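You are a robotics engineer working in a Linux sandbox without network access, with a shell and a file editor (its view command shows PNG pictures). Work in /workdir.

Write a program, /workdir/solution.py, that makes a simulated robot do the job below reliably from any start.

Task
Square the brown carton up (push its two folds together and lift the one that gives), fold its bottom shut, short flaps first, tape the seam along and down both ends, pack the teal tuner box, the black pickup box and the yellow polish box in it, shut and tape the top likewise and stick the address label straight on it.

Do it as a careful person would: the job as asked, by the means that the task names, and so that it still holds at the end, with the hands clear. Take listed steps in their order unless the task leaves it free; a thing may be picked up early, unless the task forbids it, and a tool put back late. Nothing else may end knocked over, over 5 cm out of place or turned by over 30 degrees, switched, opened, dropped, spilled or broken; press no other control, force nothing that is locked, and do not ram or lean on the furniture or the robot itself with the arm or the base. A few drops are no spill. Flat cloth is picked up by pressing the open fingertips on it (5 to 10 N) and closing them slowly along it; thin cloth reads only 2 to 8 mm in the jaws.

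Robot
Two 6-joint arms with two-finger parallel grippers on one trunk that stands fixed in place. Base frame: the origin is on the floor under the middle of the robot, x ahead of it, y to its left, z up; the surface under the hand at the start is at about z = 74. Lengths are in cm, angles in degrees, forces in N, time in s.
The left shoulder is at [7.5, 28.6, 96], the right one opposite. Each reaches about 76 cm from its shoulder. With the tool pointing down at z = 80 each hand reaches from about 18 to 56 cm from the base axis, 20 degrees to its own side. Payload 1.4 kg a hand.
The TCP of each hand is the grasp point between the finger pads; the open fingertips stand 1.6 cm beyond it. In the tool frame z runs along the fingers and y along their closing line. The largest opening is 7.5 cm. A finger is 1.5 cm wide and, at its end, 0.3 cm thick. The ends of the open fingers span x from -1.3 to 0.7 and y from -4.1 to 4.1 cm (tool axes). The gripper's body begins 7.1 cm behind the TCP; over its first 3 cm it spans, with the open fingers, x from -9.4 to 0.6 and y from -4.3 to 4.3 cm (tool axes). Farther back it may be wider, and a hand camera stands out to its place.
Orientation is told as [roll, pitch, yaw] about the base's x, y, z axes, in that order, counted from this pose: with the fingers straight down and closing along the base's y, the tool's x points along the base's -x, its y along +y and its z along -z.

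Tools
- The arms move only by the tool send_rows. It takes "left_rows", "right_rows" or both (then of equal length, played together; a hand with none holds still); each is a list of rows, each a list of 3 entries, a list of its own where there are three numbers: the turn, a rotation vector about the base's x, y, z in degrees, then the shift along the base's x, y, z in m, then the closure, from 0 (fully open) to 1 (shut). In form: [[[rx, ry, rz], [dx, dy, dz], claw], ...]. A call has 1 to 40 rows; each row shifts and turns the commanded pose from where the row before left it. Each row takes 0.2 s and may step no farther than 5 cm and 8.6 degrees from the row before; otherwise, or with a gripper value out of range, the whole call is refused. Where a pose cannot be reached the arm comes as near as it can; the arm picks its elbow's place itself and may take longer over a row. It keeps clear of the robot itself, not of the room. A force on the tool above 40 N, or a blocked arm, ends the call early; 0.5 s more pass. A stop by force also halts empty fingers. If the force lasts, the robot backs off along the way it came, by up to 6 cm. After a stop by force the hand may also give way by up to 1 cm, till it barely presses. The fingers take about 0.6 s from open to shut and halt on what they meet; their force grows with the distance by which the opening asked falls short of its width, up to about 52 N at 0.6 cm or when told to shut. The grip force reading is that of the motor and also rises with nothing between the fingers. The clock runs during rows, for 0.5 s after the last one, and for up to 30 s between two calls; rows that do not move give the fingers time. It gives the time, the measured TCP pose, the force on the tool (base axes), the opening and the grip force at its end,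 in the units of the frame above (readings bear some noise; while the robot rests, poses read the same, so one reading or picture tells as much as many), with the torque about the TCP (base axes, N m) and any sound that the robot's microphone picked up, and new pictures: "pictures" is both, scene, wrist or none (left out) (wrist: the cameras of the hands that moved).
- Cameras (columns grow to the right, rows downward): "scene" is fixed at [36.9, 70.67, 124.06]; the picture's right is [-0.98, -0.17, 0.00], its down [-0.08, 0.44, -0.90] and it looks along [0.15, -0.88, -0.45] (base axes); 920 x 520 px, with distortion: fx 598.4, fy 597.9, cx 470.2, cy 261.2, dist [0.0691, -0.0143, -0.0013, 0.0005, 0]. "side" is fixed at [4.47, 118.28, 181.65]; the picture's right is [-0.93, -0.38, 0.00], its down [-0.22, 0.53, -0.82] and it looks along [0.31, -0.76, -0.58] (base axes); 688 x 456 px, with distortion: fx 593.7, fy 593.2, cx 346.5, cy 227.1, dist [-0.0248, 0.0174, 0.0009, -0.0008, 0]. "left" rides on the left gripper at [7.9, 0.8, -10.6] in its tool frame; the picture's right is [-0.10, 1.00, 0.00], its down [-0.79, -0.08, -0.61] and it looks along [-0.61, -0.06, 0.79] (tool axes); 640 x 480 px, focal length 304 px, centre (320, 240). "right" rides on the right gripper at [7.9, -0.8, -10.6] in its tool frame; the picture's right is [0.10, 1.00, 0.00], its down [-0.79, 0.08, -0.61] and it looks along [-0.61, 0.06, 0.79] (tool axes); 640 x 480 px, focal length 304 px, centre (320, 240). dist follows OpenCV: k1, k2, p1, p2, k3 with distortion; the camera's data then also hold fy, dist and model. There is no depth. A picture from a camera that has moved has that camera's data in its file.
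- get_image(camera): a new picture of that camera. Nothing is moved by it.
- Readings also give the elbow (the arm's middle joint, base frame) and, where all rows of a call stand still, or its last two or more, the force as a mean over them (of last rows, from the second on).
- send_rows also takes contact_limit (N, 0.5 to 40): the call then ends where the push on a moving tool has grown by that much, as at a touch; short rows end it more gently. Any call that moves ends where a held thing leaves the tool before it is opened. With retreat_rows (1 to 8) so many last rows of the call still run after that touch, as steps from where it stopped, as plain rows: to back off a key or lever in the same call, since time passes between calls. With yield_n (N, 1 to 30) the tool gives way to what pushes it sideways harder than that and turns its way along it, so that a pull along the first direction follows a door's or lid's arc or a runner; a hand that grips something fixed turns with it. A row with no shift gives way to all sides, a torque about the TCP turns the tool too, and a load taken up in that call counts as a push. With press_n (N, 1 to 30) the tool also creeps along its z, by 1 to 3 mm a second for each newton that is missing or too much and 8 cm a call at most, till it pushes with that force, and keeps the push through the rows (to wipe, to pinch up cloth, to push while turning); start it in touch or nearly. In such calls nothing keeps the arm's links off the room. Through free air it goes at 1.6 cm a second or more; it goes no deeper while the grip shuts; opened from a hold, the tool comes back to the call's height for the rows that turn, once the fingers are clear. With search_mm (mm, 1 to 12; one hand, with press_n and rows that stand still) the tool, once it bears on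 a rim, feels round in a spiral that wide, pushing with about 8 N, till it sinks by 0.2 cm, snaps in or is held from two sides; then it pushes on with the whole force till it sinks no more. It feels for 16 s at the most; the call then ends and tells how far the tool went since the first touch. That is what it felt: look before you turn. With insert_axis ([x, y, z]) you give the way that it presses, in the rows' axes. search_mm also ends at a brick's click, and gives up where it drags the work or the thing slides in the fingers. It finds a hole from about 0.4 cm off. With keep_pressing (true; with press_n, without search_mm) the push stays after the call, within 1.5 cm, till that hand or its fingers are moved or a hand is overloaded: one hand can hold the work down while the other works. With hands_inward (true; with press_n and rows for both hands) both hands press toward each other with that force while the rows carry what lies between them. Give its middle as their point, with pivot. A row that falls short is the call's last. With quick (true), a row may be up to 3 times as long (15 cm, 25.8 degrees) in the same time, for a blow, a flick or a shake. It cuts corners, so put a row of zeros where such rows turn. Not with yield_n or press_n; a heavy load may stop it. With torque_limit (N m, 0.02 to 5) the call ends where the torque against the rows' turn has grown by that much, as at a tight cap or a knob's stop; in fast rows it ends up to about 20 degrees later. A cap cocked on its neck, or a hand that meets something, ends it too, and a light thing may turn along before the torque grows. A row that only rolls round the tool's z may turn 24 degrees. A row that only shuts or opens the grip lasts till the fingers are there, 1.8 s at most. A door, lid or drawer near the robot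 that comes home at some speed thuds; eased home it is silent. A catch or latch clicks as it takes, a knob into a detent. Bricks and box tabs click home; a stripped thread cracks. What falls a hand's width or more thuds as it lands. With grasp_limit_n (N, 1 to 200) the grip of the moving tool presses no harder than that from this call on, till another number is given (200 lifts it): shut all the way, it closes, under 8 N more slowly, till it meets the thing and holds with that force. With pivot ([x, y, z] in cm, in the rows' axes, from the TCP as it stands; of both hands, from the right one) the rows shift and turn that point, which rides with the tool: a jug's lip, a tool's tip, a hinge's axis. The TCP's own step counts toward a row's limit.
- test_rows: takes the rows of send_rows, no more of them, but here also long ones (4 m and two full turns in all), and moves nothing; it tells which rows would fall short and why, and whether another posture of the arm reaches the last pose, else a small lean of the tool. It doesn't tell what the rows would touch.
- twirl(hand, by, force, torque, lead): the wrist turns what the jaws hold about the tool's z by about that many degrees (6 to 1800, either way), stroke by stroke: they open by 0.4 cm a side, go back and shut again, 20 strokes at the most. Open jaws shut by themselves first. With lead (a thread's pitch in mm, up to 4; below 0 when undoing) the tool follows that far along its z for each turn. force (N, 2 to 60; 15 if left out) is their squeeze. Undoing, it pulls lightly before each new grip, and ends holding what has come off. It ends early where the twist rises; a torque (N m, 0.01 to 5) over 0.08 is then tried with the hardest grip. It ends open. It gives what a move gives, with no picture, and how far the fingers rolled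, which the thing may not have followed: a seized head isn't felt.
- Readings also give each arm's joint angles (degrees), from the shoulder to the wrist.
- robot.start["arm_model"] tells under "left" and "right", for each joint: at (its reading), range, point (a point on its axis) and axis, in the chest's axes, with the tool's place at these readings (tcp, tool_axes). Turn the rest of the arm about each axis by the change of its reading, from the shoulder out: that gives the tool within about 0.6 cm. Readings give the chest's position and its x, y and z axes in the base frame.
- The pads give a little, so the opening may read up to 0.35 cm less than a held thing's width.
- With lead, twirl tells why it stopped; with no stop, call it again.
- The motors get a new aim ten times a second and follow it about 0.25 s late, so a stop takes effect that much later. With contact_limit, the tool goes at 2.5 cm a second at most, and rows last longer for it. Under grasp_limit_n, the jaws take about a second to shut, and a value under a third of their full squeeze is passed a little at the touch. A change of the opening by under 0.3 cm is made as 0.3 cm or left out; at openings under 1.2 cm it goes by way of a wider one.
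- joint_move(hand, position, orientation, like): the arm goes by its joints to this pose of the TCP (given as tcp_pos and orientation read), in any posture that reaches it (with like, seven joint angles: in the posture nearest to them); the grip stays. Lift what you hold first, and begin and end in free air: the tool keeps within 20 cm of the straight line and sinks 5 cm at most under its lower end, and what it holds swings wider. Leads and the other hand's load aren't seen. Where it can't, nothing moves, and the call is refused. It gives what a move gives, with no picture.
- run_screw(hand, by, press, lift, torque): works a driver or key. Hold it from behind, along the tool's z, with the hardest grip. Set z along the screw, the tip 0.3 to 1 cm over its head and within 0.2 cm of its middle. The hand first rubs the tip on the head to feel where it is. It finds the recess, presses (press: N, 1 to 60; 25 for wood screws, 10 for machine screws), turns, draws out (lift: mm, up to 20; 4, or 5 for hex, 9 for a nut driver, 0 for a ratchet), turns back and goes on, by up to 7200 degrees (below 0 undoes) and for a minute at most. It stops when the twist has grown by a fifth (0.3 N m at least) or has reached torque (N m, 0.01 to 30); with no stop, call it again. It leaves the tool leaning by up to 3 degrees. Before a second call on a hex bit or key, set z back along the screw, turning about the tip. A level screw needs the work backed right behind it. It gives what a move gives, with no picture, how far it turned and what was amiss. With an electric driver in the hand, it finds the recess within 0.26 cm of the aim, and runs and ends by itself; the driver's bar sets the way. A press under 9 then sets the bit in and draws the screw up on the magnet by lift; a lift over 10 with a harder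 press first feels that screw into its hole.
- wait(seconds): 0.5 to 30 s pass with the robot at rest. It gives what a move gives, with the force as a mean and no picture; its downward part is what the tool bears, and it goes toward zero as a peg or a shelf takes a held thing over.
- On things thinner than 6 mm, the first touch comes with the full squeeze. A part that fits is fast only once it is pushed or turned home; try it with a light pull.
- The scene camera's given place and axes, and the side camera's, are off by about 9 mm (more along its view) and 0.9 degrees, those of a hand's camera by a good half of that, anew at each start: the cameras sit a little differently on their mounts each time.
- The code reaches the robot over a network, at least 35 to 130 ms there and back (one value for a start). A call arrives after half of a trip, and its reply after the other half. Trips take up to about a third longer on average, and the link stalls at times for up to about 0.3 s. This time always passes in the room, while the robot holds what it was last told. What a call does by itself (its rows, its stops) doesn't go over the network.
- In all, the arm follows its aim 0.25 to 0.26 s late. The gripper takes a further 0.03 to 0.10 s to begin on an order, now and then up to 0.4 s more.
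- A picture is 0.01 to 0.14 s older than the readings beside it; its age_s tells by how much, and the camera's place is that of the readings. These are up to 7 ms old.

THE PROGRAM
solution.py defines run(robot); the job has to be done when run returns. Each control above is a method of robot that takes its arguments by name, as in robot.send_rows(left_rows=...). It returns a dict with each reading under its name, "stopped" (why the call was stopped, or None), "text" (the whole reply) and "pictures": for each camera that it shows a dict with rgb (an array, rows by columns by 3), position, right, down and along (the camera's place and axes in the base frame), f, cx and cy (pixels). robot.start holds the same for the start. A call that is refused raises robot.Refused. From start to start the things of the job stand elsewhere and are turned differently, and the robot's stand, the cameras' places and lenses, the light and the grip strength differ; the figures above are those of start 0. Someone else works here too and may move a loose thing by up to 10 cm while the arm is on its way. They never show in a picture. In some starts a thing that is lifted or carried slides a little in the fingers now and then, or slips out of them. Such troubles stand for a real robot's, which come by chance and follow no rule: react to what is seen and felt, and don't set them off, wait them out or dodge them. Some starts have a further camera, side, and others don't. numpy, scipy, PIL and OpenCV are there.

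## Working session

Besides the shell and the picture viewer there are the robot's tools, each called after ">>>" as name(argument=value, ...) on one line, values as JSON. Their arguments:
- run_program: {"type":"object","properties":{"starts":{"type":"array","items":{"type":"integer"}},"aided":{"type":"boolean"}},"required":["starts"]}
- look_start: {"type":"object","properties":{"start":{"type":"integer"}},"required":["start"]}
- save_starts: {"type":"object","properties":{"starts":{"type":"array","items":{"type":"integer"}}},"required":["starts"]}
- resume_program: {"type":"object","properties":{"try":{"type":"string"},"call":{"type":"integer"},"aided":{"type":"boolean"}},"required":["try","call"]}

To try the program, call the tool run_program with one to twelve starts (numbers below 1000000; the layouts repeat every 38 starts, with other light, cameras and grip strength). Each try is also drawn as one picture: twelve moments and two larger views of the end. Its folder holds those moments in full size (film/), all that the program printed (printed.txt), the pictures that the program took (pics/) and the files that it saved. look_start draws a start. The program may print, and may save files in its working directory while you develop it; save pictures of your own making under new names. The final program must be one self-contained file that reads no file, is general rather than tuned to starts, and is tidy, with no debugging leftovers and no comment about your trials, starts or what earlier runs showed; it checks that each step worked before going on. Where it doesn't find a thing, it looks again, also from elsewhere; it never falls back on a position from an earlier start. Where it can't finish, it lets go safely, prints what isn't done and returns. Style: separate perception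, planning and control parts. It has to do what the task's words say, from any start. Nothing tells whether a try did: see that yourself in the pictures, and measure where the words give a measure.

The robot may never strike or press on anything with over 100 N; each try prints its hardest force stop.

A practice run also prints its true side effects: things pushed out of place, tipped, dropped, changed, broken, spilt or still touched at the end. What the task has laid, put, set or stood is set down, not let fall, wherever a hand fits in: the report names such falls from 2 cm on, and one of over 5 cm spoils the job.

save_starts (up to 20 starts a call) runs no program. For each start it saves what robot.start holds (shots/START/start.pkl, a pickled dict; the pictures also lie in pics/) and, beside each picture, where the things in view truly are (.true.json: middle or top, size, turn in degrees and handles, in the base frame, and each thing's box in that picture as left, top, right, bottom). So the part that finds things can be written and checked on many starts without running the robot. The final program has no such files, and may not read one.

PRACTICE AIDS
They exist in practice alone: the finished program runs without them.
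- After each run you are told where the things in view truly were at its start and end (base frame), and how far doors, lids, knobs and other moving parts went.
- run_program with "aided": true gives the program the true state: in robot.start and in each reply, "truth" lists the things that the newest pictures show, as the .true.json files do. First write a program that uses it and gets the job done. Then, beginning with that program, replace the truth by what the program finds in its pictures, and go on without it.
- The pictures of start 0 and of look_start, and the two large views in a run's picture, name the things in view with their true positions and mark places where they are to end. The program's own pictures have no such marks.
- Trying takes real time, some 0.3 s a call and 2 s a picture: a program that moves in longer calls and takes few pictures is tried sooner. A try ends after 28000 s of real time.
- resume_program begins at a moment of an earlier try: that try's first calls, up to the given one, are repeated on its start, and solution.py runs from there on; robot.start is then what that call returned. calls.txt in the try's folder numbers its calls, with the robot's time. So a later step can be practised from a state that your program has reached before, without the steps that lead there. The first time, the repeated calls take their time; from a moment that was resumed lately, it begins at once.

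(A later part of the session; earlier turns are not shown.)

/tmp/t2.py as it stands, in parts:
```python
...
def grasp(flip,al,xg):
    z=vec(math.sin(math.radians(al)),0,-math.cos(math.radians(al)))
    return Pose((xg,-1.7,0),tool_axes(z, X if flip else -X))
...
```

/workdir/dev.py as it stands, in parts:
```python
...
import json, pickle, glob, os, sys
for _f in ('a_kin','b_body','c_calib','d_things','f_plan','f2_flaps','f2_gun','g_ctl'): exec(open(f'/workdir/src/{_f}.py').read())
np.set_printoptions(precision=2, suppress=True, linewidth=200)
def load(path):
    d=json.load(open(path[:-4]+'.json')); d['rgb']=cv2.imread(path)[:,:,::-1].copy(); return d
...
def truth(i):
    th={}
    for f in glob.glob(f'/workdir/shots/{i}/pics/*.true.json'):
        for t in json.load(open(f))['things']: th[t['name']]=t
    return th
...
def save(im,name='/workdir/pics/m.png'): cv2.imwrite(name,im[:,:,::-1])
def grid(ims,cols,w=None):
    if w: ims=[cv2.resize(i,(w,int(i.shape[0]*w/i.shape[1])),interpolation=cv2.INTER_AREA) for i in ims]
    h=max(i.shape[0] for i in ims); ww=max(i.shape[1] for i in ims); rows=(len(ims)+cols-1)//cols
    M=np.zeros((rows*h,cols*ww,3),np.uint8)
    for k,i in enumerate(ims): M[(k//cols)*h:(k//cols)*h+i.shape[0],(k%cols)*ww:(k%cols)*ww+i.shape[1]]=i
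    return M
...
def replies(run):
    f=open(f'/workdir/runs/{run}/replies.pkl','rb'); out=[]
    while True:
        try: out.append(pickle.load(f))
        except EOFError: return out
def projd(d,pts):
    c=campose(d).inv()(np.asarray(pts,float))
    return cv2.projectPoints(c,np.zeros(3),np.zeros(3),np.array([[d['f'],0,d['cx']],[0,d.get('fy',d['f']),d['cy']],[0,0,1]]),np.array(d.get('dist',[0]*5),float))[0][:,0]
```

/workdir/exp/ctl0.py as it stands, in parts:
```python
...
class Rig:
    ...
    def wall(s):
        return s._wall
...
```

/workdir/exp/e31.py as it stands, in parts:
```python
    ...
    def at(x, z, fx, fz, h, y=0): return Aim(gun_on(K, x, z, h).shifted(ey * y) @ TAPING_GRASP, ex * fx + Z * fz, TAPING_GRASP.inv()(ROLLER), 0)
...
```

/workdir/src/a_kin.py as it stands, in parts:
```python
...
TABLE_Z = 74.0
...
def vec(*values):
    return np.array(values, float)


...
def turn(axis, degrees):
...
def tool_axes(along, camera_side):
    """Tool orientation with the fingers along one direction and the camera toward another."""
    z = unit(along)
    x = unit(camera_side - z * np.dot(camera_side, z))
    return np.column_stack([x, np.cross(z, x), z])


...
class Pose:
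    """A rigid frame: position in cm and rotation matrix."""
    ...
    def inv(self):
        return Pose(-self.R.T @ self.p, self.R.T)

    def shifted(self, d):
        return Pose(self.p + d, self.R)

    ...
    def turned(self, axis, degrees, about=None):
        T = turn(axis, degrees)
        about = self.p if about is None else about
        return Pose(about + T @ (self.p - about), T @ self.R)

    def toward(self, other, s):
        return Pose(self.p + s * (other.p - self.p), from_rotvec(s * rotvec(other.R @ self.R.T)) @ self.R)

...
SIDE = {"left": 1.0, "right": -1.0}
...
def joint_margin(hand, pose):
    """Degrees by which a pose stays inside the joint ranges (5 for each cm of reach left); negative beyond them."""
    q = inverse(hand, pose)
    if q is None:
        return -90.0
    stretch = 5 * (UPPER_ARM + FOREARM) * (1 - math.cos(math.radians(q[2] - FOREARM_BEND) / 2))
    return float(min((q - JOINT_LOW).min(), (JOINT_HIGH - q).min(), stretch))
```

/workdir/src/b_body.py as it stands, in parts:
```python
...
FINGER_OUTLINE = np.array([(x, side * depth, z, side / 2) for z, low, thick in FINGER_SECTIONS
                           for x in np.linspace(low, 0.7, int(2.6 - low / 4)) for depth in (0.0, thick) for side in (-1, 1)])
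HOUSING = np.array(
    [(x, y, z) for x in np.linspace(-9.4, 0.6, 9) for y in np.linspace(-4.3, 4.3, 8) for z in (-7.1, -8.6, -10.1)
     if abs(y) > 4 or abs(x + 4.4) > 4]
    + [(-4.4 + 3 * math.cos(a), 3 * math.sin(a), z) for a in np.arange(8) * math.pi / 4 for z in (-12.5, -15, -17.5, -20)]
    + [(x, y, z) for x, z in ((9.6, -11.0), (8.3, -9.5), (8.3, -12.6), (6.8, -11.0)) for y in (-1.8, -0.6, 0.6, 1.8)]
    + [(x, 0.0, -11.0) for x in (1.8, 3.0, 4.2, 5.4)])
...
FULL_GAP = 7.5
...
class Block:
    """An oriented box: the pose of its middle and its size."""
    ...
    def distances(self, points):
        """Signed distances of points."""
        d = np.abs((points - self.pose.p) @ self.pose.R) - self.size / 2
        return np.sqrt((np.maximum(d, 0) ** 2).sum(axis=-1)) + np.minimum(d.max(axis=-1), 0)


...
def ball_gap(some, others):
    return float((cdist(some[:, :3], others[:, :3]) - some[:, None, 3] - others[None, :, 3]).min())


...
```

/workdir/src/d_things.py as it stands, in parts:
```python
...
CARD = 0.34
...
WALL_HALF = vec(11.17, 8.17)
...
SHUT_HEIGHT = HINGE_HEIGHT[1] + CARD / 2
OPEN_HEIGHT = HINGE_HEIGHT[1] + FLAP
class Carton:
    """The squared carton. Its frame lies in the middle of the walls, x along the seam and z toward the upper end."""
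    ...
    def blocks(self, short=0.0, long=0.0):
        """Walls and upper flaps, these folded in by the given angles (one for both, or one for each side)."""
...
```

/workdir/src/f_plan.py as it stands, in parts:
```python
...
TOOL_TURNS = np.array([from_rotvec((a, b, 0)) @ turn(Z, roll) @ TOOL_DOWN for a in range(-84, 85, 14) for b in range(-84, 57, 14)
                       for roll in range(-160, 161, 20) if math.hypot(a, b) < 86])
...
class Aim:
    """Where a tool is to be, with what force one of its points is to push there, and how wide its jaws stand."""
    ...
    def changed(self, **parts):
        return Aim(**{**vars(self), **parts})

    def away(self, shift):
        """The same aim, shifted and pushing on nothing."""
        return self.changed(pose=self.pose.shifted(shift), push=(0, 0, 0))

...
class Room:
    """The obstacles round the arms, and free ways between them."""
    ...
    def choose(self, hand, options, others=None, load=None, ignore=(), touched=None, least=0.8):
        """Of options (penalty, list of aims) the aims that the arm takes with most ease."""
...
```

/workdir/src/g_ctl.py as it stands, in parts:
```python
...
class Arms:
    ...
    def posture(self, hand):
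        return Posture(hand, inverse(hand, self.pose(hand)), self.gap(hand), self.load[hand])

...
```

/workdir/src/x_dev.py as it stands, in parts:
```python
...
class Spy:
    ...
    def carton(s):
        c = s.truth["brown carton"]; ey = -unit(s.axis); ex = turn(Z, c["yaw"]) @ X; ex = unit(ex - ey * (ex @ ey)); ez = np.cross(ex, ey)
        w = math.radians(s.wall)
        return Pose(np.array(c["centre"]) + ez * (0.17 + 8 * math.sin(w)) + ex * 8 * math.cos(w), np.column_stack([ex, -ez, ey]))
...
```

```bash
cd /workdir; cat > /tmp/lay.py <<'E'
exec(open('/workdir/dev.py').read())
for i in range(38):
    t=truth(i); g=t.get('red tape gun'); c=t.get('brown carton'); l=t.get('address label')
    f=lambda k: (np.round(t[k]['centre'][:2]).astype(int).tolist(), round(t[k]['yaw'])) if k in t else None
    print(i, 'C',f('brown carton'),'G',f('red tape gun'),'L',f('address label'),'t',f('teal tuner box'),'b',f('black pickup box'),'y',f('yellow polish box'))
print(truth(0).keys())
print(json.dumps(truth(0)['address label'])); print([json.dumps(v) for k,v in truth(0).items() if 'goal' in k or 'goal' in json.dumps(v)])
E
python3 /tmp/lay.py | tr -d "[]()," 
```

```text
0 C 43 9 -83 G None L 73 -30 -108 t 52 -35 -167 b 40 -27 102 y 54 -25 -172
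1 C 40 -2 -67 G 42 22 10 L 55 -39 -70 t 43 -36 -71 b 30 -33 -91 y 31 -45 21
2 C 45 11 -72 G 52 34 5 L 70 -28 -77 t 54 -24 1 b 32 -32 95 y 51 -34 101
3 C 54 9 -106 G None L 60 -34 -70 t 48 -25 -80 b 39 -25 -81 y 40 -36 -173
4 C 52 2 -107 G None L 64 -35 -68 t 44 -28 5 b 34 -28 -87 y 51 -40 -103
5 C 40 6 -96 G None L 61 -37 -90 t 52 -32 102 b 36 -28 -53 y 37 -40 -12
6 C 46 10 -83 G 50 31 2 L 69 -29 -78 t 44 -24 -79 b 35 -26 91 y 56 -26 113
7 C 46 0 -90 G 49 22 5 L 64 -38 -90 t 48 -45 -158 b 34 -37 -90 y 52 -32 82
8 C 50 -4 -108 G 44 21 3 L 59 -41 -77 t 38 -33 -3 b 27 -44 103 y 39 -45 85
9 C None G 44 23 7 L 61 -37 -86 t 37 -45 -98 b 27 -35 -87 y 53 -37 -84
10 C 48 10 -100 G None L 64 -33 -96 t 38 -25 43 b 34 -36 8 y 51 -28 44
11 C 39 8 -68 G 48 31 8 L 66 -29 -107 t 43 -28 80 b 35 -33 93 y 53 -34 -57
12 C 45 0 -87 G 52 22 3 L 70 -43 -78 t 58 -47 -178 b 42 -40 118 y 58 -35 -145
13 C 49 13 -100 G None L 64 -28 -100 t 47 -23 -95 b 38 -27 -99 y 48 -35 -10
14 C 48 11 -115 G None L 63 -31 -107 t 44 -26 -91 b 34 -26 -97 y 53 -26 72
15 C 46 10 -90 G 49 32 5 L 64 -28 -90 t 43 -27 -90 b 32 -25 -70 y 50 -25 83
16 C 46 4 -88 G 44 27 -2 L 60 -33 -85 t 38 -32 -91 b 30 -34 -82 y 47 -32 19
17 C 45 9 -93 G None L 63 -32 -121 t 42 -26 -96 b 33 -27 -94 y 51 -24 71
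18 C 44 9 -72 G None L 64 -30 -65 t 43 -27 -94 b 35 -26 -84 y 54 -28 -88
19 C 51 11 -106 G None L 68 -29 -100 t 55 -36 139 b 37 -36 -158 y 45 -22 125
20 C 46 11 -95 G None L 65 -28 -115 t 48 -23 132 b 36 -27 -86 y 48 -36 148
21 C 28 3 -83 G None L 56 -41 -64 t 37 -34 84 b 22 -34 -83 y 45 -28 -83
22 C 46 10 -90 G None L 64 -28 -90 t 43 -27 -90 b 32 -32 77 y 52 -36 14
23 C 49 13 -108 G None L 66 -30 -68 t 45 -25 99 b 36 -30 101 y 56 -27 70
24 C 42 11 -88 G None L 58 -34 -96 t 42 -24 -90 b 33 -33 -76 y 52 -18 -177
25 C 42 10 -90 G None L 58 -28 -90 t 38 -27 -90 b 28 -36 125 y 49 -30 178
26 C 49 8 -89 G None L 58 -31 -71 t 41 -24 -85 b 29 -30 -84 y 44 -38 173
27 C 46 12 -91 G None L 64 -34 -93 t 46 -24 -15 b 34 -34 -110 y 50 -35 4
28 C 38 4 -93 G 36 26 4 L 55 -33 -88 t 35 -41 163 b 32 -29 -92 y 46 -32 -86
29 C 46 4 -54 G None L 68 -38 -109 t 54 -43 -165 b 39 -39 120 y 54 -32 -4
30 C 42 7 -70 G 47 33 0 L 67 -32 -77 t 55 -28 -84 b 38 -26 -36 y 38 -39 -156
31 C 48 6 -74 G 52 29 -2 L 70 -37 -99 t 48 -34 76 b 38 -33 69 y 60 -26 -111
32 C 52 9 -107 G None L 65 -32 -74 t 43 -24 -111 b 34 -33 81 y 46 -34 -178
33 C 37 15 -91 G None L 61 -32 -103 t 41 -34 102 b 30 -26 -63 y 35 -15 -174
34 C 27 8 -87 G None L 54 -33 -87 t 43 -27 110 b 25 -27 -125 y 41 -38 -159
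35 C 46 6 -90 G 49 27 5 L 64 -33 -90 t 43 -38 83 b 34 -32 -90 y 48 -27 3
36 C None G 42 32 1 L 63 -29 -95 t 38 -34 102 b 29 -26 -96 y 54 -27 62
37 C 54 10 -106 G 51 32 -2 L 70 -30 -82 t 56 -23 -33 b 40 -24 -97 y 50 -35 58
dict_keys'brown carton' 'teal tuner box' 'brown carton inside' 'black pickup box' 'yellow polish box' 'address label' 'brown carton left bottom flap' 'brown carton front bottom flap' 'brown carton left wall' 'brown carton right bottom flap' 'brown carton back bottom flap' 'brown carton back wall' 'brown carton left top flap' 'brown carton front top flap' 'brown carton back top flap'
{"name": "address label" "centre": 72.7 -29.9 81.5 "size": 7.6 11.4 0.0 "yaw": -108.0 "tilt": 0 "foot_top_z": 81.4 81.6 "box": 106 366 156 401}
```

```bash
cd /workdir; grep -v "^#\|^L " runs/032*/log.txt | cut -c1-130 | head -20; echo; grep "carton" runs/021*/log.txt | cut -c1-110 | head -20;  grep "carton" runs/020*/log.txt | cut -c1-110 | head -20; python3 - <<'E'
exec(open('/workdir/dev.py').read())
t=truth(35)
for k in ('brown carton inside','teal tuner box'): print(t[k])
print(replies('062_start35')[-1][2].get('brown carton inside'))
E
```

```text
left (42, 45, -25) 7.55
right (42, 15, -25) 2.9
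   carton [46.4, -14.3, 74.2] -92.0 0 wall 90.1 B [0.0, 0.1, 0.2, 0.0] T [1.3, -0.0, 0.1, 0.0]
   carton [43.1, -13.1, 78.7] -91.0 20 wall 89.0 B [0.0, 0.1, 0.2, 0.0] T [1.3, -0.0, 0.1, 0.0]
   carton [39.8, -11.1, 83.0] -91.0 40 wall 88.9 B [0.0, 0.1, 0.2, 0.0] T [1.3, -0.0, 0.1, 0.0]
   carton [33.1, -9.1, 94.1] -88.0 113 wall 88.7 B [0.0, 0.1, 0.2, 0.0] T [1.3, -0.0, 0.1, 0.0]
   carton [35.6, 2.7, 90.4] -113.0 88 wall 85.1 B [0.0, 0.1, 0.2, 0.0] T [1.3, -0.0, 0.1, 0.0]
   carton [36.2, 2.9, 88.0] -114.0 88 wall 85.1 B [0.0, 0.1, 0.2, 0.0] T [1.3, -0.0, 0.1, 0.0]
   carton [36.5, 2.5, 87.1] -111.0 90 wall 84.6 B [0.0, 0.1, 0.2, 0.0] T [1.2, -0.0, 0.1, 0.0]
   carton [36.5, 2.5, 87.1] -111.0 90 wall 84.6 B [0.0, 0.1, 0.2, 0.0] T [1.2, -0.0, 0.1, 0.0]
   carton [36.5, 2.5, 87.1] -111.0 90 wall 84.6 B [0.0, 0.1, 0.2, 0.0] T [1.2, -0.0, 0.1, 0.0]
{'brown carton': {'name': 'brown carton', 'centre': [36.5, 2.5, 87.1], 'size': [22.0, 10.1, 0.4], 'yaw': -111.0, 'tilt': 90, 'foot

   carton [46.5, 6.8, 74.8] -89.0 3 wall 63.8 B [0.0, -0.0, None, 0.0] T [0.0, -0.0, None, 0.0]
   carton [46.4, 2.7, 74.8] -90.0 3 wall 72.3 B [0.0, -0.0, None, 0.0] T [0.0, -0.0, None, 0.0]
   carton [46.4, -2.7, 74.9] -89.0 4 wall 92.1 B [0.0, -0.0, None, 0.0] T [0.0, -0.0, 0.0, 0.0]
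   carton [46.4, -7.3, 75.0] -89.0 4 wall 110.8 B [0.0, -0.0, None, 0.0] T [0.0, -0.0, 0.0, 0.0]
   carton [46.0, -9.8, 74.2] -92.0 0 wall 119.9 B [0.0, -0.0, 0.2, 0.0] T [2.1, -0.0, 0.0, 0.0]
   carton [46.0, -9.8, 74.2] -92.0 0 wall 120.4 B [0.0, -0.0, 0.2, 0.0] T [1.3, -0.0, 0.0, 0.0]
   carton [46.0, -9.8, 74.2] -92.0 0 wall 126.3 B [0.0, -0.0, 0.2, 0.0] T [1.3, -0.0, 0.0, 0.0]
   carton [46.0, -9.8, 74.2] -92.0 0 wall 135.0 B [0.0, -0.0, 0.2, 0.0] T [1.3, -0.0, 0.0, 0.0]
   carton [46.0, -9.6, 75.6] -92.0 7 wall 135.1 B [0.0, -0.0, 0.2, 0.0] T [1.3, -0.0, 0.0, 0.0]
   carton [46.1, -9.6, 75.5] -92.0 7 wall 135.0 B [0.0, -0.0, 0.2, 0.0] T [1.3, -0.0, 0.0, 0.0]
   carton [46.3, -15.4, 74.2] -91.0 0 wall 125.5 B [0.0, 0.1, 0.2, 0.0] T [1.3, -0.0, 0.0, 0.0]
   carton [46.3, -15.2, 74.2] -91.0 0 wall 93.8 B [0.0, 0.1, 0.2, 0.0] T [1.3, -0.0, 0.0, 0.0]
   carton [46.5, 2.5, 75.3] -89.0 6 wall 71.4 B [0.0, -0.0, None, 0.0] T [0.0, -0.0, None, 0.0]
   carton [46.3, -0.3, 74.7] -90.0 3 wall 72.7 B [0.0, -0.0, None, 0.0] T [0.0, -0.0, 0.0, 0.0]
   carton [47.8, -1.2, 74.2] -84.0 0 wall 62.9 B [0.0, -0.0, None, 0.0] T [0.0, -0.0, 0.5, 0.0]
{'name': 'brown carton inside', 'top': [42.0, 5.5, 82.3], 'size': [20.8, 14.8], 'yaw': -90.0}
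{'name': 'teal tuner box', 'centre': [42.6, -37.8, 76.0], 'size': [11.0, 5.5, 4.0], 'yaw': 83.0, 'tilt': 0, 'foot_top_z': [74.0, 78.0], 'box': [0, 231, 91, 282]}
{'name': 'brown carton inside', 'top': [42.5, 0.0, 91.6], 'size': [20.8, 14.8], 'yaw': -146.1, 'moved': True}
```

```bash
cd /workdir; cat > /tmp/v.py <<'E'
exec(open('/workdir/dev.py').read())
ims=[]
for i in (35,21,12,28,3,17):
    for cam in ('right','scene'):
        d=load(f'shots/{i}/pics/000_{cam}.png'); c=truth(i)['address label']['centre']
        uv=projd(d,[c])[0].astype(int); r=70
        im=np.pad(d['rgb'],((r,r),(r,r),(0,0)))
        u,v=np.clip(uv[0],0,d['rgb'].shape[1]),np.clip(uv[1],0,d['rgb'].shape[0])
        ims.append(cv2.resize(im[v:v+2*r,u:u+2*r],(300,300),interpolation=cv2.INTER_CUBIC))
save(grid(ims,4))
E
python3 /tmp/v.py
```

```text
(no output)
```

View /workdir/pics/m.png

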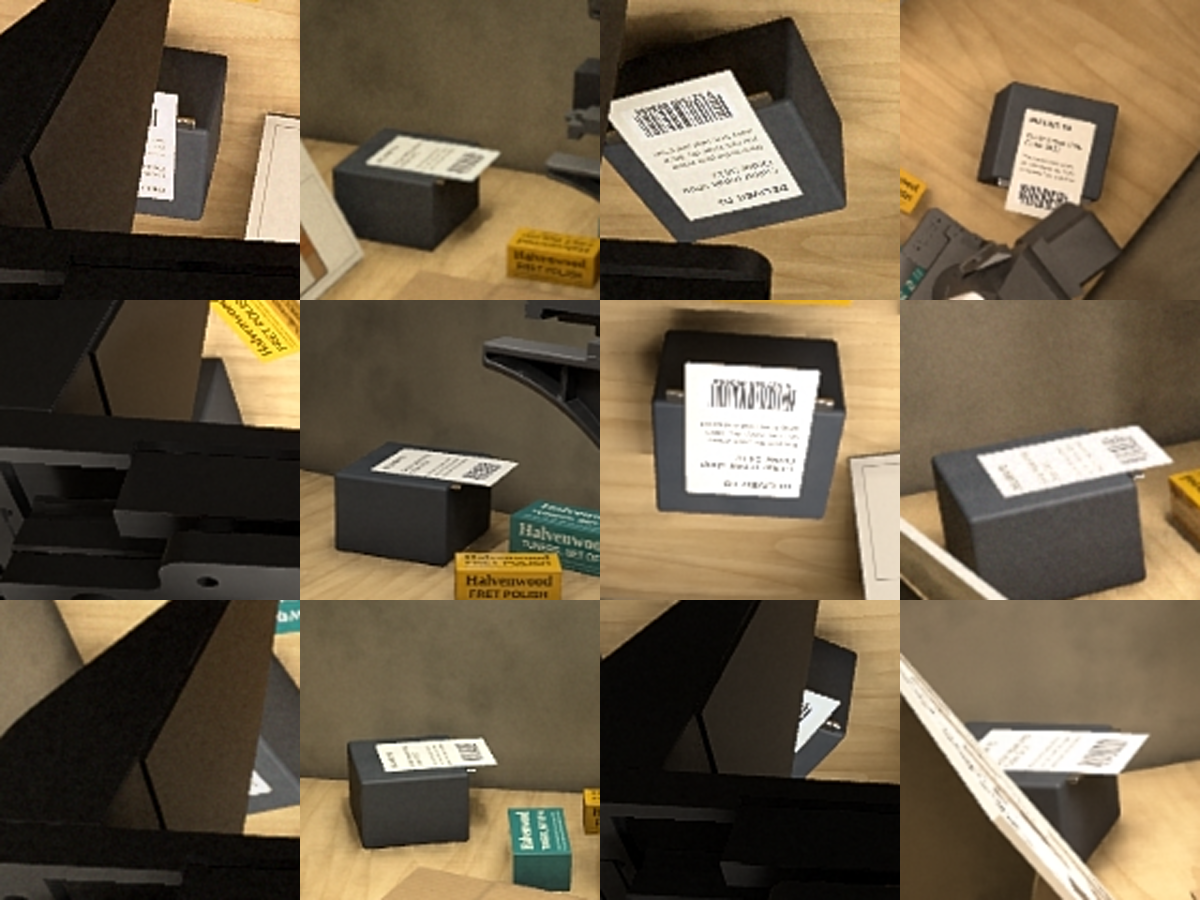

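```bash
cd /workdir; cat > src/f2_clamp.py <<'E'


# ---------------------------------------------------------------- planning: carrying the carton between both hands

CLAMP_FORCE = 7.0
END_FACE = WALL_HALF[0] + CARD / 2
SIDE_FACE = WALL_HALF[1] + CARD / 2


def clamp_options(hand, lines):
    """Ways for a shut hand to press on an end wall while the line between the hands (x) goes through a list of poses."""
    inward = -SIDE[hand] * X
    stations = ([(lines[0], out, 0) for out in (3, 0.6, -0.1)] + [(line, 0, CLAMP_FORCE) for line in lines]
                + [(lines[-1], out, 0) for out in (0, 3)])
    for axes in lines[0].R.T @ TOOL_TURNS:
        facing = inward @ axes
        if facing[2] > 0.55 and abs(facing[0]) > 0.15:
            corner = vec(-0.3 + np.sign(facing[0]), 0.25 * np.sign(facing[1]), 1.6)
            yield 1.5 * abs(facing[2] - 0.8), [
                Aim.at(line(-inward * (END_FACE + out)), line.R @ axes, corner, line.R @ inward * force, 0.0) for line, out, force in stations]


def swept_by(line):
    """The space in which the carton may turn about the line between the hands."""
    return Block(line, (2 * END_FACE, 30, 30))


def level(pose, across, height):
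    """A level line along a pose's x, at a distance across it and a height over the table."""
    place = pose(0, across, 0)
    return Pose((*place[:2], TABLE_Z + height), turn(Z, pose.yaw))


def stand_up_lines(tube, goal):
    """The lying tube, taken near its bottom end, swings upright as it is lifted. The tube's y points to that end."""
    return ([level(tube, 4.2, height) for height in (7.5, 13, 17, 19.8)]
            + [level(tube, 4.2, 19.8).toward(level(goal, 0.8, 19.8), 0.5), level(goal, 0.8, 19.8), level(goal, 0.8, 17.3)])


def shift_lines(carton, goal, height):
    return [level(carton.toward(goal, s), 0, height + lift) for s, lift in ((0, 0), (0, 1.2), (0.5, 1.2), (1, 1.2), (1, 0))]


def turn_over_lines(carton, goal):
    """The carton, taken low and to one side, rolls over as it is lifted, and is let down about the edge of its bottom."""
    rising = ((3, 7.5), (2.5, 10), (1.5, 13), (1, 14), (1, 17))
    sinking = ((8, 17), (6, 15.6), (2.4, 14.5), (-0.4, 13), (-3, 10.9))
    return [level(carton, *station) for station in rising] + [level(goal, *station) for station in sinking]
E
cat > src/f2_boxes.py <<'E'


# ---------------------------------------------------------------- planning: the boxes and the label

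BOXES = {"teal tuner box": vec(11.0, 5.5, 4.0), "black pickup box": vec(11.5, 5.0, 3.5), "yellow polish box": vec(8.5, 4.0, 3.5)}
BERTHS = {"teal tuner box": (3.1, 0.0), "black pickup box": (-3.2, 0.0), "yellow polish box": (-3.2, 3.5)}
FLOOR = 2 * CARD - SHUT_HEIGHT
BOX_PLAY = 1.7


def box_grasps(size):
    """Poses of the tool in a box's frame, with its jaws across the box and its fingers leaning from the camera's side."""
    for lean, along in itertools.product((0, 10, 20, 30, 40), (0, -1.5, 1.5, -3)):
        yield abs(lean - 15) / 100 + abs(along) / 8, Pose((along, 0, size[2] / 2 - 1.1), tool_axes(turn(Y, -lean) @ -Z, -X))


def berth_options(carton, name, grasp):
    """Ways to lower a box into the carton and to take the open hand out again."""
    across, height = BERTHS[name]
    size = BOXES[name]
    for along, rise in itertools.product((0, 1.5, 3, 4.2, -1.5), (0, 10, 20)):
        berth = carton.pose @ Pose((along, across, FLOOR + height + size[2] / 2))
        if abs(along) + size[0] / 2 > WALL_HALF[0] - 1:
            continue
        over = carton.pose @ Pose((0, across / 2, OPEN_HEIGHT + size[2] / 2 + 2), turn(Y, -rise))
        rim = carton.pose @ Pose((along / 2, across, OPEN_HEIGHT - 2), turn(Y, -rise / 2))
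        way = [Aim(pose @ grasp, gap=size[1]) for pose in (over, rim, rim.toward(berth, 0.5), berth.shifted(Z * 1.5), berth)]
        yield rise / 100, way + [aim.changed(gap=size[1] + 1.0) for aim in way[::-1]]


def pick_options(box, grasp):
    """Ways to come down round a box; the hand may roll a little against it."""
    for half, roll in itertools.product((0, 180), (0, -10, 10, -20, 20)):
        pose = box.pose @ Pose((0, 0, abs(roll) / 40), turn(Z, half) @ turn(X, roll)) @ grasp
        around = Aim(pose, gap=min(FULL_GAP, box.size[1] + BOX_PLAY + abs(roll) / 20))
        yield abs(roll) / 12, [around.away(pose.R @ grasp.R.T @ Z * 5), around, around.changed(gap=box.size[1]).away(Z * 7)]
E
cat > /tmp/scan2.py <<'E'
exec(open('/workdir/dev.py').read()); exec(open('/workdir/src/f2_clamp.py').read()); exec(open('/workdir/src/f2_boxes.py').read())
import time
room=Room()
for x,y,h in [(42,2,36),(38,2,36),(38,2,44),(46,2,36),(40,0,36),(42,-2,36)]:
    K=Pose((x,y,87.2),turn(Z,h)); L=turn_over_lines(K,K); out=[]
    for hand in SIDE:
        t=time.time()
        try:
            A=room.choose(hand,clamp_options(hand,L),touched=[[swept_by(l)] for l in L[:1]*3+L+L[-1:]*2]); out.append((round(room.last_ease,1),(K.R.T@A[0].pose.R[:,2]).round(2).tolist(),round(time.time()-t,1)))
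        except Trouble: out.append(None)
    print(x,y,h,'flip',out)
    C=Carton(Pose((x,y,79.27),turn(Z,h)))
    for name in BOXES:
        res=[]
        for pen,g in box_grasps(BOXES[name]):
            try:
                A=room.choose('right',berth_options(C,name,g),touched=[C.blocks()]*10,least=0.3); res.append((round(room.last_ease,1),round(math.degrees(math.asin(g.R[0,2]))),g.p[0],round(C.pose.inv()(A[4].pose.p)[0],1)))
            except Trouble: pass
        print('   ',name[:5],sorted(res)[::-1][:5], sorted({r[1] for r in res}))
E
python3 /tmp/scan2.py | sed 's/np.float64//g'
```

```text
42 2 36 flip [(1.7, [-0.55, -0.76, -0.34], 0.1), (1.7, [0.79, 0.41, -0.46], 0.2)]
    teal  [] []
    black [] []
    yello [] []
38 2 36 flip [(2.3, [-0.65, -0.54, -0.53], 0.1), None]
    teal  [] []
    black [] []
    yello [] []
38 2 44 flip [(3.1, [-0.72, -0.45, -0.53], 0.1), (1.2, [0.72, 0.45, -0.53], 0.1)]
    teal  [] []
    black [] []
    yello [] []
46 2 36 flip [None, (2.6, [0.79, 0.41, -0.46], 0.2)]
    teal  [] []
    black [] []
    yello [] []
40 0 36 flip [(1.7, [-0.55, -0.76, -0.34], 0.1), (1.7, [0.55, 0.76, -0.34], 0.2)]
    teal  [] []
    black [] []
    yello [] []
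42 -2 36 flip [(1.8, [-0.55, -0.76, -0.34], 0.1), (1.5, [0.72, 0.27, -0.64], 0.1)]
    teal  [] []
    black [] []
    yello [] []
```

```bash
cd /workdir; sed -i "s/'f2_gun','g_ctl')/'f2_gun','f2_clamp','f2_boxes','g_ctl')/" dev.py; cat >> dev.py <<'E'
def why(room, hand, aim, other=None, load=None, touched=()):
    if joint_margin(hand, aim.pose) < -50: return 'far'
    p = aim.posture(hand, load); pts, rad = p.outline[:, :3], p.outline[:, 3]
    g = {n: (b.distances(pts) - rad) for n, b in list(room.blocks.items()) + list(enumerate(touched))}
    g = {n: (round(float(d.min()), 1), int(d.argmin())) for n, d in g.items() if d.min() < 2}
    return dict(g, margin=round(joint_margin(hand, aim.pose)), own=round(ball_gap(p.front, p.upper_arm) - 1.5, 1), other=other and round(ball_gap(p.bulk, other.bulk), 1), q=p.q.round().astype(int).tolist())
E
cat > /tmp/s.py <<'E'
exec(open('/workdir/dev.py').read())
room=Room(); print(len(FINGER_OUTLINE),len(HOUSING))
C=Carton(Pose((42,2,79.27),turn(Z,36)))
for lean in (10,20,30):
  for name in ('teal tuner box','black pickup box'):
    g=Pose((0,0,0.9),tool_axes(turn(Y,-lean)@-Z,-X)); print(lean,name)
    for pen,A in list(berth_options(C,name,g))[7:8]:
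        for a in A[:5:2]: print('  ',C.pose.inv()(a.pose.p),why(room,'right',a,touched=C.blocks()))
E
python3 /tmp/s.py
```

```text
160 142
10 teal tuner box
   [-0.16  1.55 18.09] {'margin': 12, 'own': 13.1, 'other': None, 'q': [44, 42, 49, 70, 93, 7]}
   [2.21 3.1  5.2 ] {1: (1.3, 144), 3: (1.8, 282), 4: (1.6, 43), 5: (-0.2, 131), 'margin': 10, 'own': 15.6, 'other': None, 'q': [45, 59, 46, 62, 92, 9]}
   [ 3.    3.1  -1.69] {'table': (1.9, 4), 0: (1.0, 130), 1: (-0.1, 146), 4: (-0.2, 143), 5: (-0.2, 131), 'margin': 8, 'own': 16.9, 'other': None, 'q': [45, 69, 42, 59, 91, 8]}
10 black pickup box
   [-0.16 -1.6  17.84] {'margin': 14, 'own': 13.4, 'other': None, 'q': [40, 40, 52, 68, 91, 4]}
   [ 2.21 -3.2   5.08] {1: (1.2, 147), 3: (1.7, 282), 6: (1.8, 42), 7: (-0.1, 158), 'margin': 13, 'own': 15.9, 'other': None, 'q': [38, 57, 51, 60, 90, 2]}
   [ 3.   -3.2  -1.94] {'table': (1.6, 4), 0: (0.8, 130), 1: (-0.1, 144), 6: (-0.1, 158), 7: (-0.1, 150), 'margin': 11, 'own': 17.4, 'other': None, 'q': [38, 67, 47, 56, 90, 2]}
20 teal tuner box
   [-0.16  1.55 18.09] {'margin': 32, 'own': 18.4, 'other': None, 'q': [44, 29, 72, 50, 94, 7]}
   [2.21 3.1  5.2 ] {3: (0.1, 283), 4: (1.6, 43), 5: (-0.2, 139), 'margin': 31, 'own': 21.0, 'other': None, 'q': [45, 46, 71, 41, 94, 9]}
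   [ 3.    3.1  -1.69] {'table': (1.8, 4), 1: (1.3, 144), 2: (1.4, 283), 3: (1.2, 283), 4: (-0.2, 143), 5: (-0.2, 135), 'margin': 29, 'own': 22.6, 'other': None, 'q': [45, 56, 69, 36, 93, 8]}
20 black pickup box
   [-0.16 -1.6  17.84] {'margin': 34, 'own': 18.5, 'other': None, 'q': [40, 28, 74, 48, 92, 4]}
   [ 2.21 -3.2   5.08] {3: (0.1, 283), 6: (1.7, 42), 7: (-0.1, 154), 'margin': 34, 'own': 21.2, 'other': None, 'q': [38, 45, 74, 39, 91, 2]}
   [ 3.   -3.2  -1.94] {'table': (1.6, 4), 1: (1.3, 145), 2: (1.3, 283), 3: (1.2, 283), 6: (-0.1, 158), 7: (-0.1, 150), 'margin': 32, 'own': 22.8, 'other': None, 'q': [38, 55, 72, 34, 91, 2]}
30 teal tuner box
   [-0.16  1.55 18.09] {'margin': 53, 'own': 21.6, 'other': None, 'q': [45, 20, 89, 32, 96, 7]}
   [2.21 3.1  5.2 ] {3: (0.2, 293), 4: (1.6, 43), 5: (-0.2, 143), 'margin': 52, 'own': 24.7, 'other': None, 'q': [46, 38, 88, 22, 95, 8]}
   [ 3.    3.1  -1.69] {'table': (1.8, 4), 2: (0.2, 284), 3: (0.5, 293), 4: (-0.2, 143), 5: (-0.2, 131), 'margin': 50, 'own': 25.8, 'other': None, 'q': [46, 48, 86, 16, 95, 8]}
30 black pickup box
   [-0.16 -1.6  17.84] {'margin': 55, 'own': 21.5, 'other': None, 'q': [40, 19, 90, 31, 93, 3]}
   [ 2.21 -3.2   5.08] {3: (0.2, 293), 6: (1.6, 54), 7: (-0.1, 158), 'margin': 56, 'own': 24.5, 'other': None, 'q': [38, 37, 90, 20, 91, 2]}
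   [ 3.   -3.2  -1.94] {'table': (1.6, 4), 2: (0.2, 284), 3: (0.5, 293), 6: (-0.1, 158), 7: (-0.1, 150), 'margin': 53, 'own': 25.9, 'other': None, 'q': [38, 47, 89, 14, 91, 2]}
```

```bash
cd /workdir; python3 - <<'E'
import re
s=open('src/f2_clamp.py').read()
a=s.index("    for axes in lines[0].R.T @ TOOL_TURNS:"); b=s.index("def swept_by")
s=s[:a]+'''    for lean, side, twist in itertools.product((38, 46, 30, 54), range(-75, 76, 15), range(-120, 121, 20)):
        axes = turn(X, side) @ turn(Y, -SIDE[hand] * lean) @ tool_axes(inward, -SIDE[hand] * Y) @ turn(Z, twist + 45)
        facing = inward @ axes
        if abs(facing[0]) > 0.15:
            corner = vec(-0.3 + np.sign(facing[0]), 0.25 * np.sign(facing[1]), 1.6)
            yield abs(lean - 38) / 60, [
                Aim.at(line(-inward * (END_FACE + out)), line.R @ axes, corner, line.R @ inward * force, 0.0) for line, out, force in stations]


'''+s[b:]
s=s.replace("range(-120, 121, 20)):\n        axes = turn(X, side) @ turn(Y, -SIDE[hand] * lean) @ tool_axes(inward, -SIDE[hand] * Y) @ turn(Z, twist + 45)","range(0, 360, 20)):\n        axes = turn(X, side) @ turn(Y, -SIDE[hand] * lean) @ tool_axes(inward, Y) @ turn(Z, twist)")
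open('src/f2_clamp.py','w').write(s)
s=open('src/f2_boxes.py').read()
a=s.index("def berth_options"); b=s.index("def pick_options")
s=s[:a]+'''def berth_options(carton, name, grasp):
    """Ways to lower a box into the carton and to draw the open hand out. The hand leans away from the near wall."""
    (across, height, rolls), size = BERTHS[name], BOXES[name]
    side = np.sign(across)
    for along, roll, rise in itertools.product((1.5, 3, 4.2, 0), rolls, (0, 10, 20)):
        if abs(along) + size[0] / 2 > WALL_HALF[0] - 1:
            continue
        edge = vec(along, across - side * size[1] / 2, FLOOR + height)
        berth = Pose((along, across, FLOOR + height + size[2] / 2)).turned(X, side * roll, edge)
        over = Pose((along / 2, across / 3, OPEN_HEIGHT + size[2] / 2 + 2), turn(Y, -rise))
        rim = Pose((along, across / 3, OPEN_HEIGHT - 4), turn(Y, -rise / 2))
        clear = berth.shifted(berth.R[:, 2] * (6 - height))
        way = [Aim(carton.pose @ pose @ grasp, gap=size[1]) for pose in (over, rim, clear, berth.toward(clear, 0.3), berth)]
        yield rise / 100 + roll / 60, way + [aim.changed(gap=size[1] + 1.0) for aim in way[::-1]]


'''+s[b:]
s=s.replace('BERTHS = {"teal tuner box": (3.1, 0.0), "black pickup box": (-3.2, 0.0), "yellow polish box": (-3.2, 3.5)}','BERTHS = {"teal tuner box": (3.9, 0.0, (12, 17, 22)), "black pickup box": (-3.8, 0.0, (12, 17, 22)),\n          "yellow polish box": (-3.2, 3.5, (6, 11))}')
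open('src/f2_boxes.py','w').write(s)
E
sed -i 's/for x,y,h in \[.*\]:/for x,y,h in [(42,2,36),(38,2,36),(38,2,44),(46,2,36),(46,2,44),(36,4,40)]:/' /tmp/scan2.py; python3 /tmp/scan2.py | sed 's/np.float64//g; s/[()]//g'
```

```text
42 2 36 flip [1.7, [-0.59, -0.78, -0.21], 0.2, 1.9, [0.79, 0.16, -0.59], 0.4]
    teal  [1.3, 20, 1.5, 3.0, 1.3, 20, 0.0, 3.0, 1.3, 20, -1.5, 2.7, 1.1, 40, 1.5, 4.5, 1.1, 40, 0.0, 4.2] [10, 20, 30, 40]
    black [1.4, 30, 1.5, 4.5, 1.4, 30, 0.0, 4.2, 1.4, 20, 1.5, 3.0, 1.4, 20, 0.0, 3.0, 1.2, 40, 1.5, 4.5] [10, 20, 30, 40]
    yello [1.9, 30, 1.5, 4.5, 1.8, 30, 0.0, 4.2, 1.7, 40, 1.5, 5.7, 1.5, 20, 1.5, 3.0, 1.5, 20, 0.0, 3.0] [10, 20, 30, 40]
38 2 36 flip [2.4, [-0.59, -0.57, -0.57], 0.2, None]
    teal  [1.4, 20, 1.5, 3.0, 1.4, 20, 0.0, 3.0, 1.3, 20, -1.5, 2.7, 1.1, 40, 1.5, 5.7, 1.1, 40, 0.0, 4.2] [10, 20, 30, 40]
    black [1.5, 20, 1.5, 3.0, 1.5, 20, 0.0, 3.0, 1.4, 30, 1.5, 4.5, 1.4, 30, 0.0, 4.2, 1.3, 20, -1.5, 2.7] [10, 20, 30, 40]
    yello [1.9, 30, 1.5, 4.5, 1.8, 30, 0.0, 4.2, 1.7, 40, 1.5, 5.7, 1.6, 20, 1.5, 3.0, 1.6, 20, 0.0, 3.0] [0, 10, 20, 30, 40]
38 2 44 flip [3.2, [-0.69, -0.51, -0.51], 0.2, 1.4, [0.69, 0.62, -0.36], 0.3]
    teal  [1.4, 20, 1.5, 3.0, 1.4, 20, 0.0, 3.0, 1.3, 20, -1.5, 2.7, 1.1, 40, 1.5, 5.7, 1.1, 40, 0.0, 4.2] [10, 20, 30, 40]
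    black [1.5, 20, 1.5, 3.0, 1.5, 20, 0.0, 3.0, 1.4, 30, 1.5, 4.5, 1.4, 30, 0.0, 4.2, 1.3, 20, -1.5, 2.7] [10, 20, 30, 40]
    yello [1.9, 30, 1.5, 4.5, 1.8, 30, 0.0, 4.2, 1.7, 40, 1.5, 5.7, 1.6, 20, 1.5, 3.0, 1.6, 20, 0.0, 3.0] [0, 10, 20, 30, 40]
46 2 36 flip [None, 3.0, [0.69, 0.51, -0.51], 0.3]
    teal  [1.2, 20, 1.5, 3.0, 1.2, 20, 0.0, 3.0, 1.1, 40, 1.5, 4.5, 1.1, 40, 0.0, 4.2, 1.1, 20, -1.5, 2.7] [10, 20, 30, 40]
    black [1.3, 30, 1.5, 4.5, 1.3, 30, 0.0, 4.2, 1.3, 20, 1.5, 3.0, 1.3, 20, 0.0, 3.0, 1.2, 40, 1.5, 4.5] [10, 20, 30, 40]
    yello [1.8, 30, 1.5, 4.5, 1.7, 40, 1.5, 5.7, 1.7, 30, 0.0, 4.2, 1.4, 20, 1.5, 3.0, 1.4, 20, 0.0, 3.0] [10, 20, 30, 40]
46 2 44 flip [1.7, [-0.59, -0.78, -0.21], 0.2, 3.1, [0.69, 0.62, -0.36], 0.4]
    teal  [1.1, 40, 1.5, 5.7, 1.1, 40, 0.0, 4.2, 1.1, 20, 1.5, 3.0, 1.1, 20, 0.0, 3.0, 1.0, 30, 1.5, 4.5] [10, 20, 30, 40]
    black [1.3, 30, 1.5, 4.5, 1.3, 30, 0.0, 4.2, 1.3, 20, 1.5, 3.0, 1.3, 20, 0.0, 3.0, 1.2, 40, 1.5, 4.5] [10, 20, 30, 40]
    yello [1.8, 30, 1.5, 4.5, 1.7, 40, 1.5, 5.7, 1.7, 30, 0.0, 4.2, 1.4, 20, 1.5, 3.0, 1.4, 20, 0.0, 3.0] [10, 20, 30, 40]
36 4 40 flip [2.5, [-0.69, -0.51, -0.51], 0.2, None]
    teal  [1.4, 20, 1.5, 3.0, 1.4, 20, 0.0, 3.0, 1.3, 20, -1.5, 2.7, 1.1, 40, 1.5, 5.7, 1.1, 40, 0.0, 4.2] [10, 20, 30, 40]
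    black [1.5, 20, 1.5, 3.0, 1.5, 20, 0.0, 3.0, 1.4, 30, 1.5, 4.5, 1.4, 30, 0.0, 4.2, 1.3, 20, -1.5, 2.7] [10, 20, 30, 40]
    yello [1.9, 30, 1.5, 4.5, 1.8, 30, 0.0, 4.2, 1.7, 40, 1.5, 5.7, 1.6, 20, 1.5, 3.0, 1.6, 20, 0.0, 3.0] [0, 10, 20, 30, 40]
```

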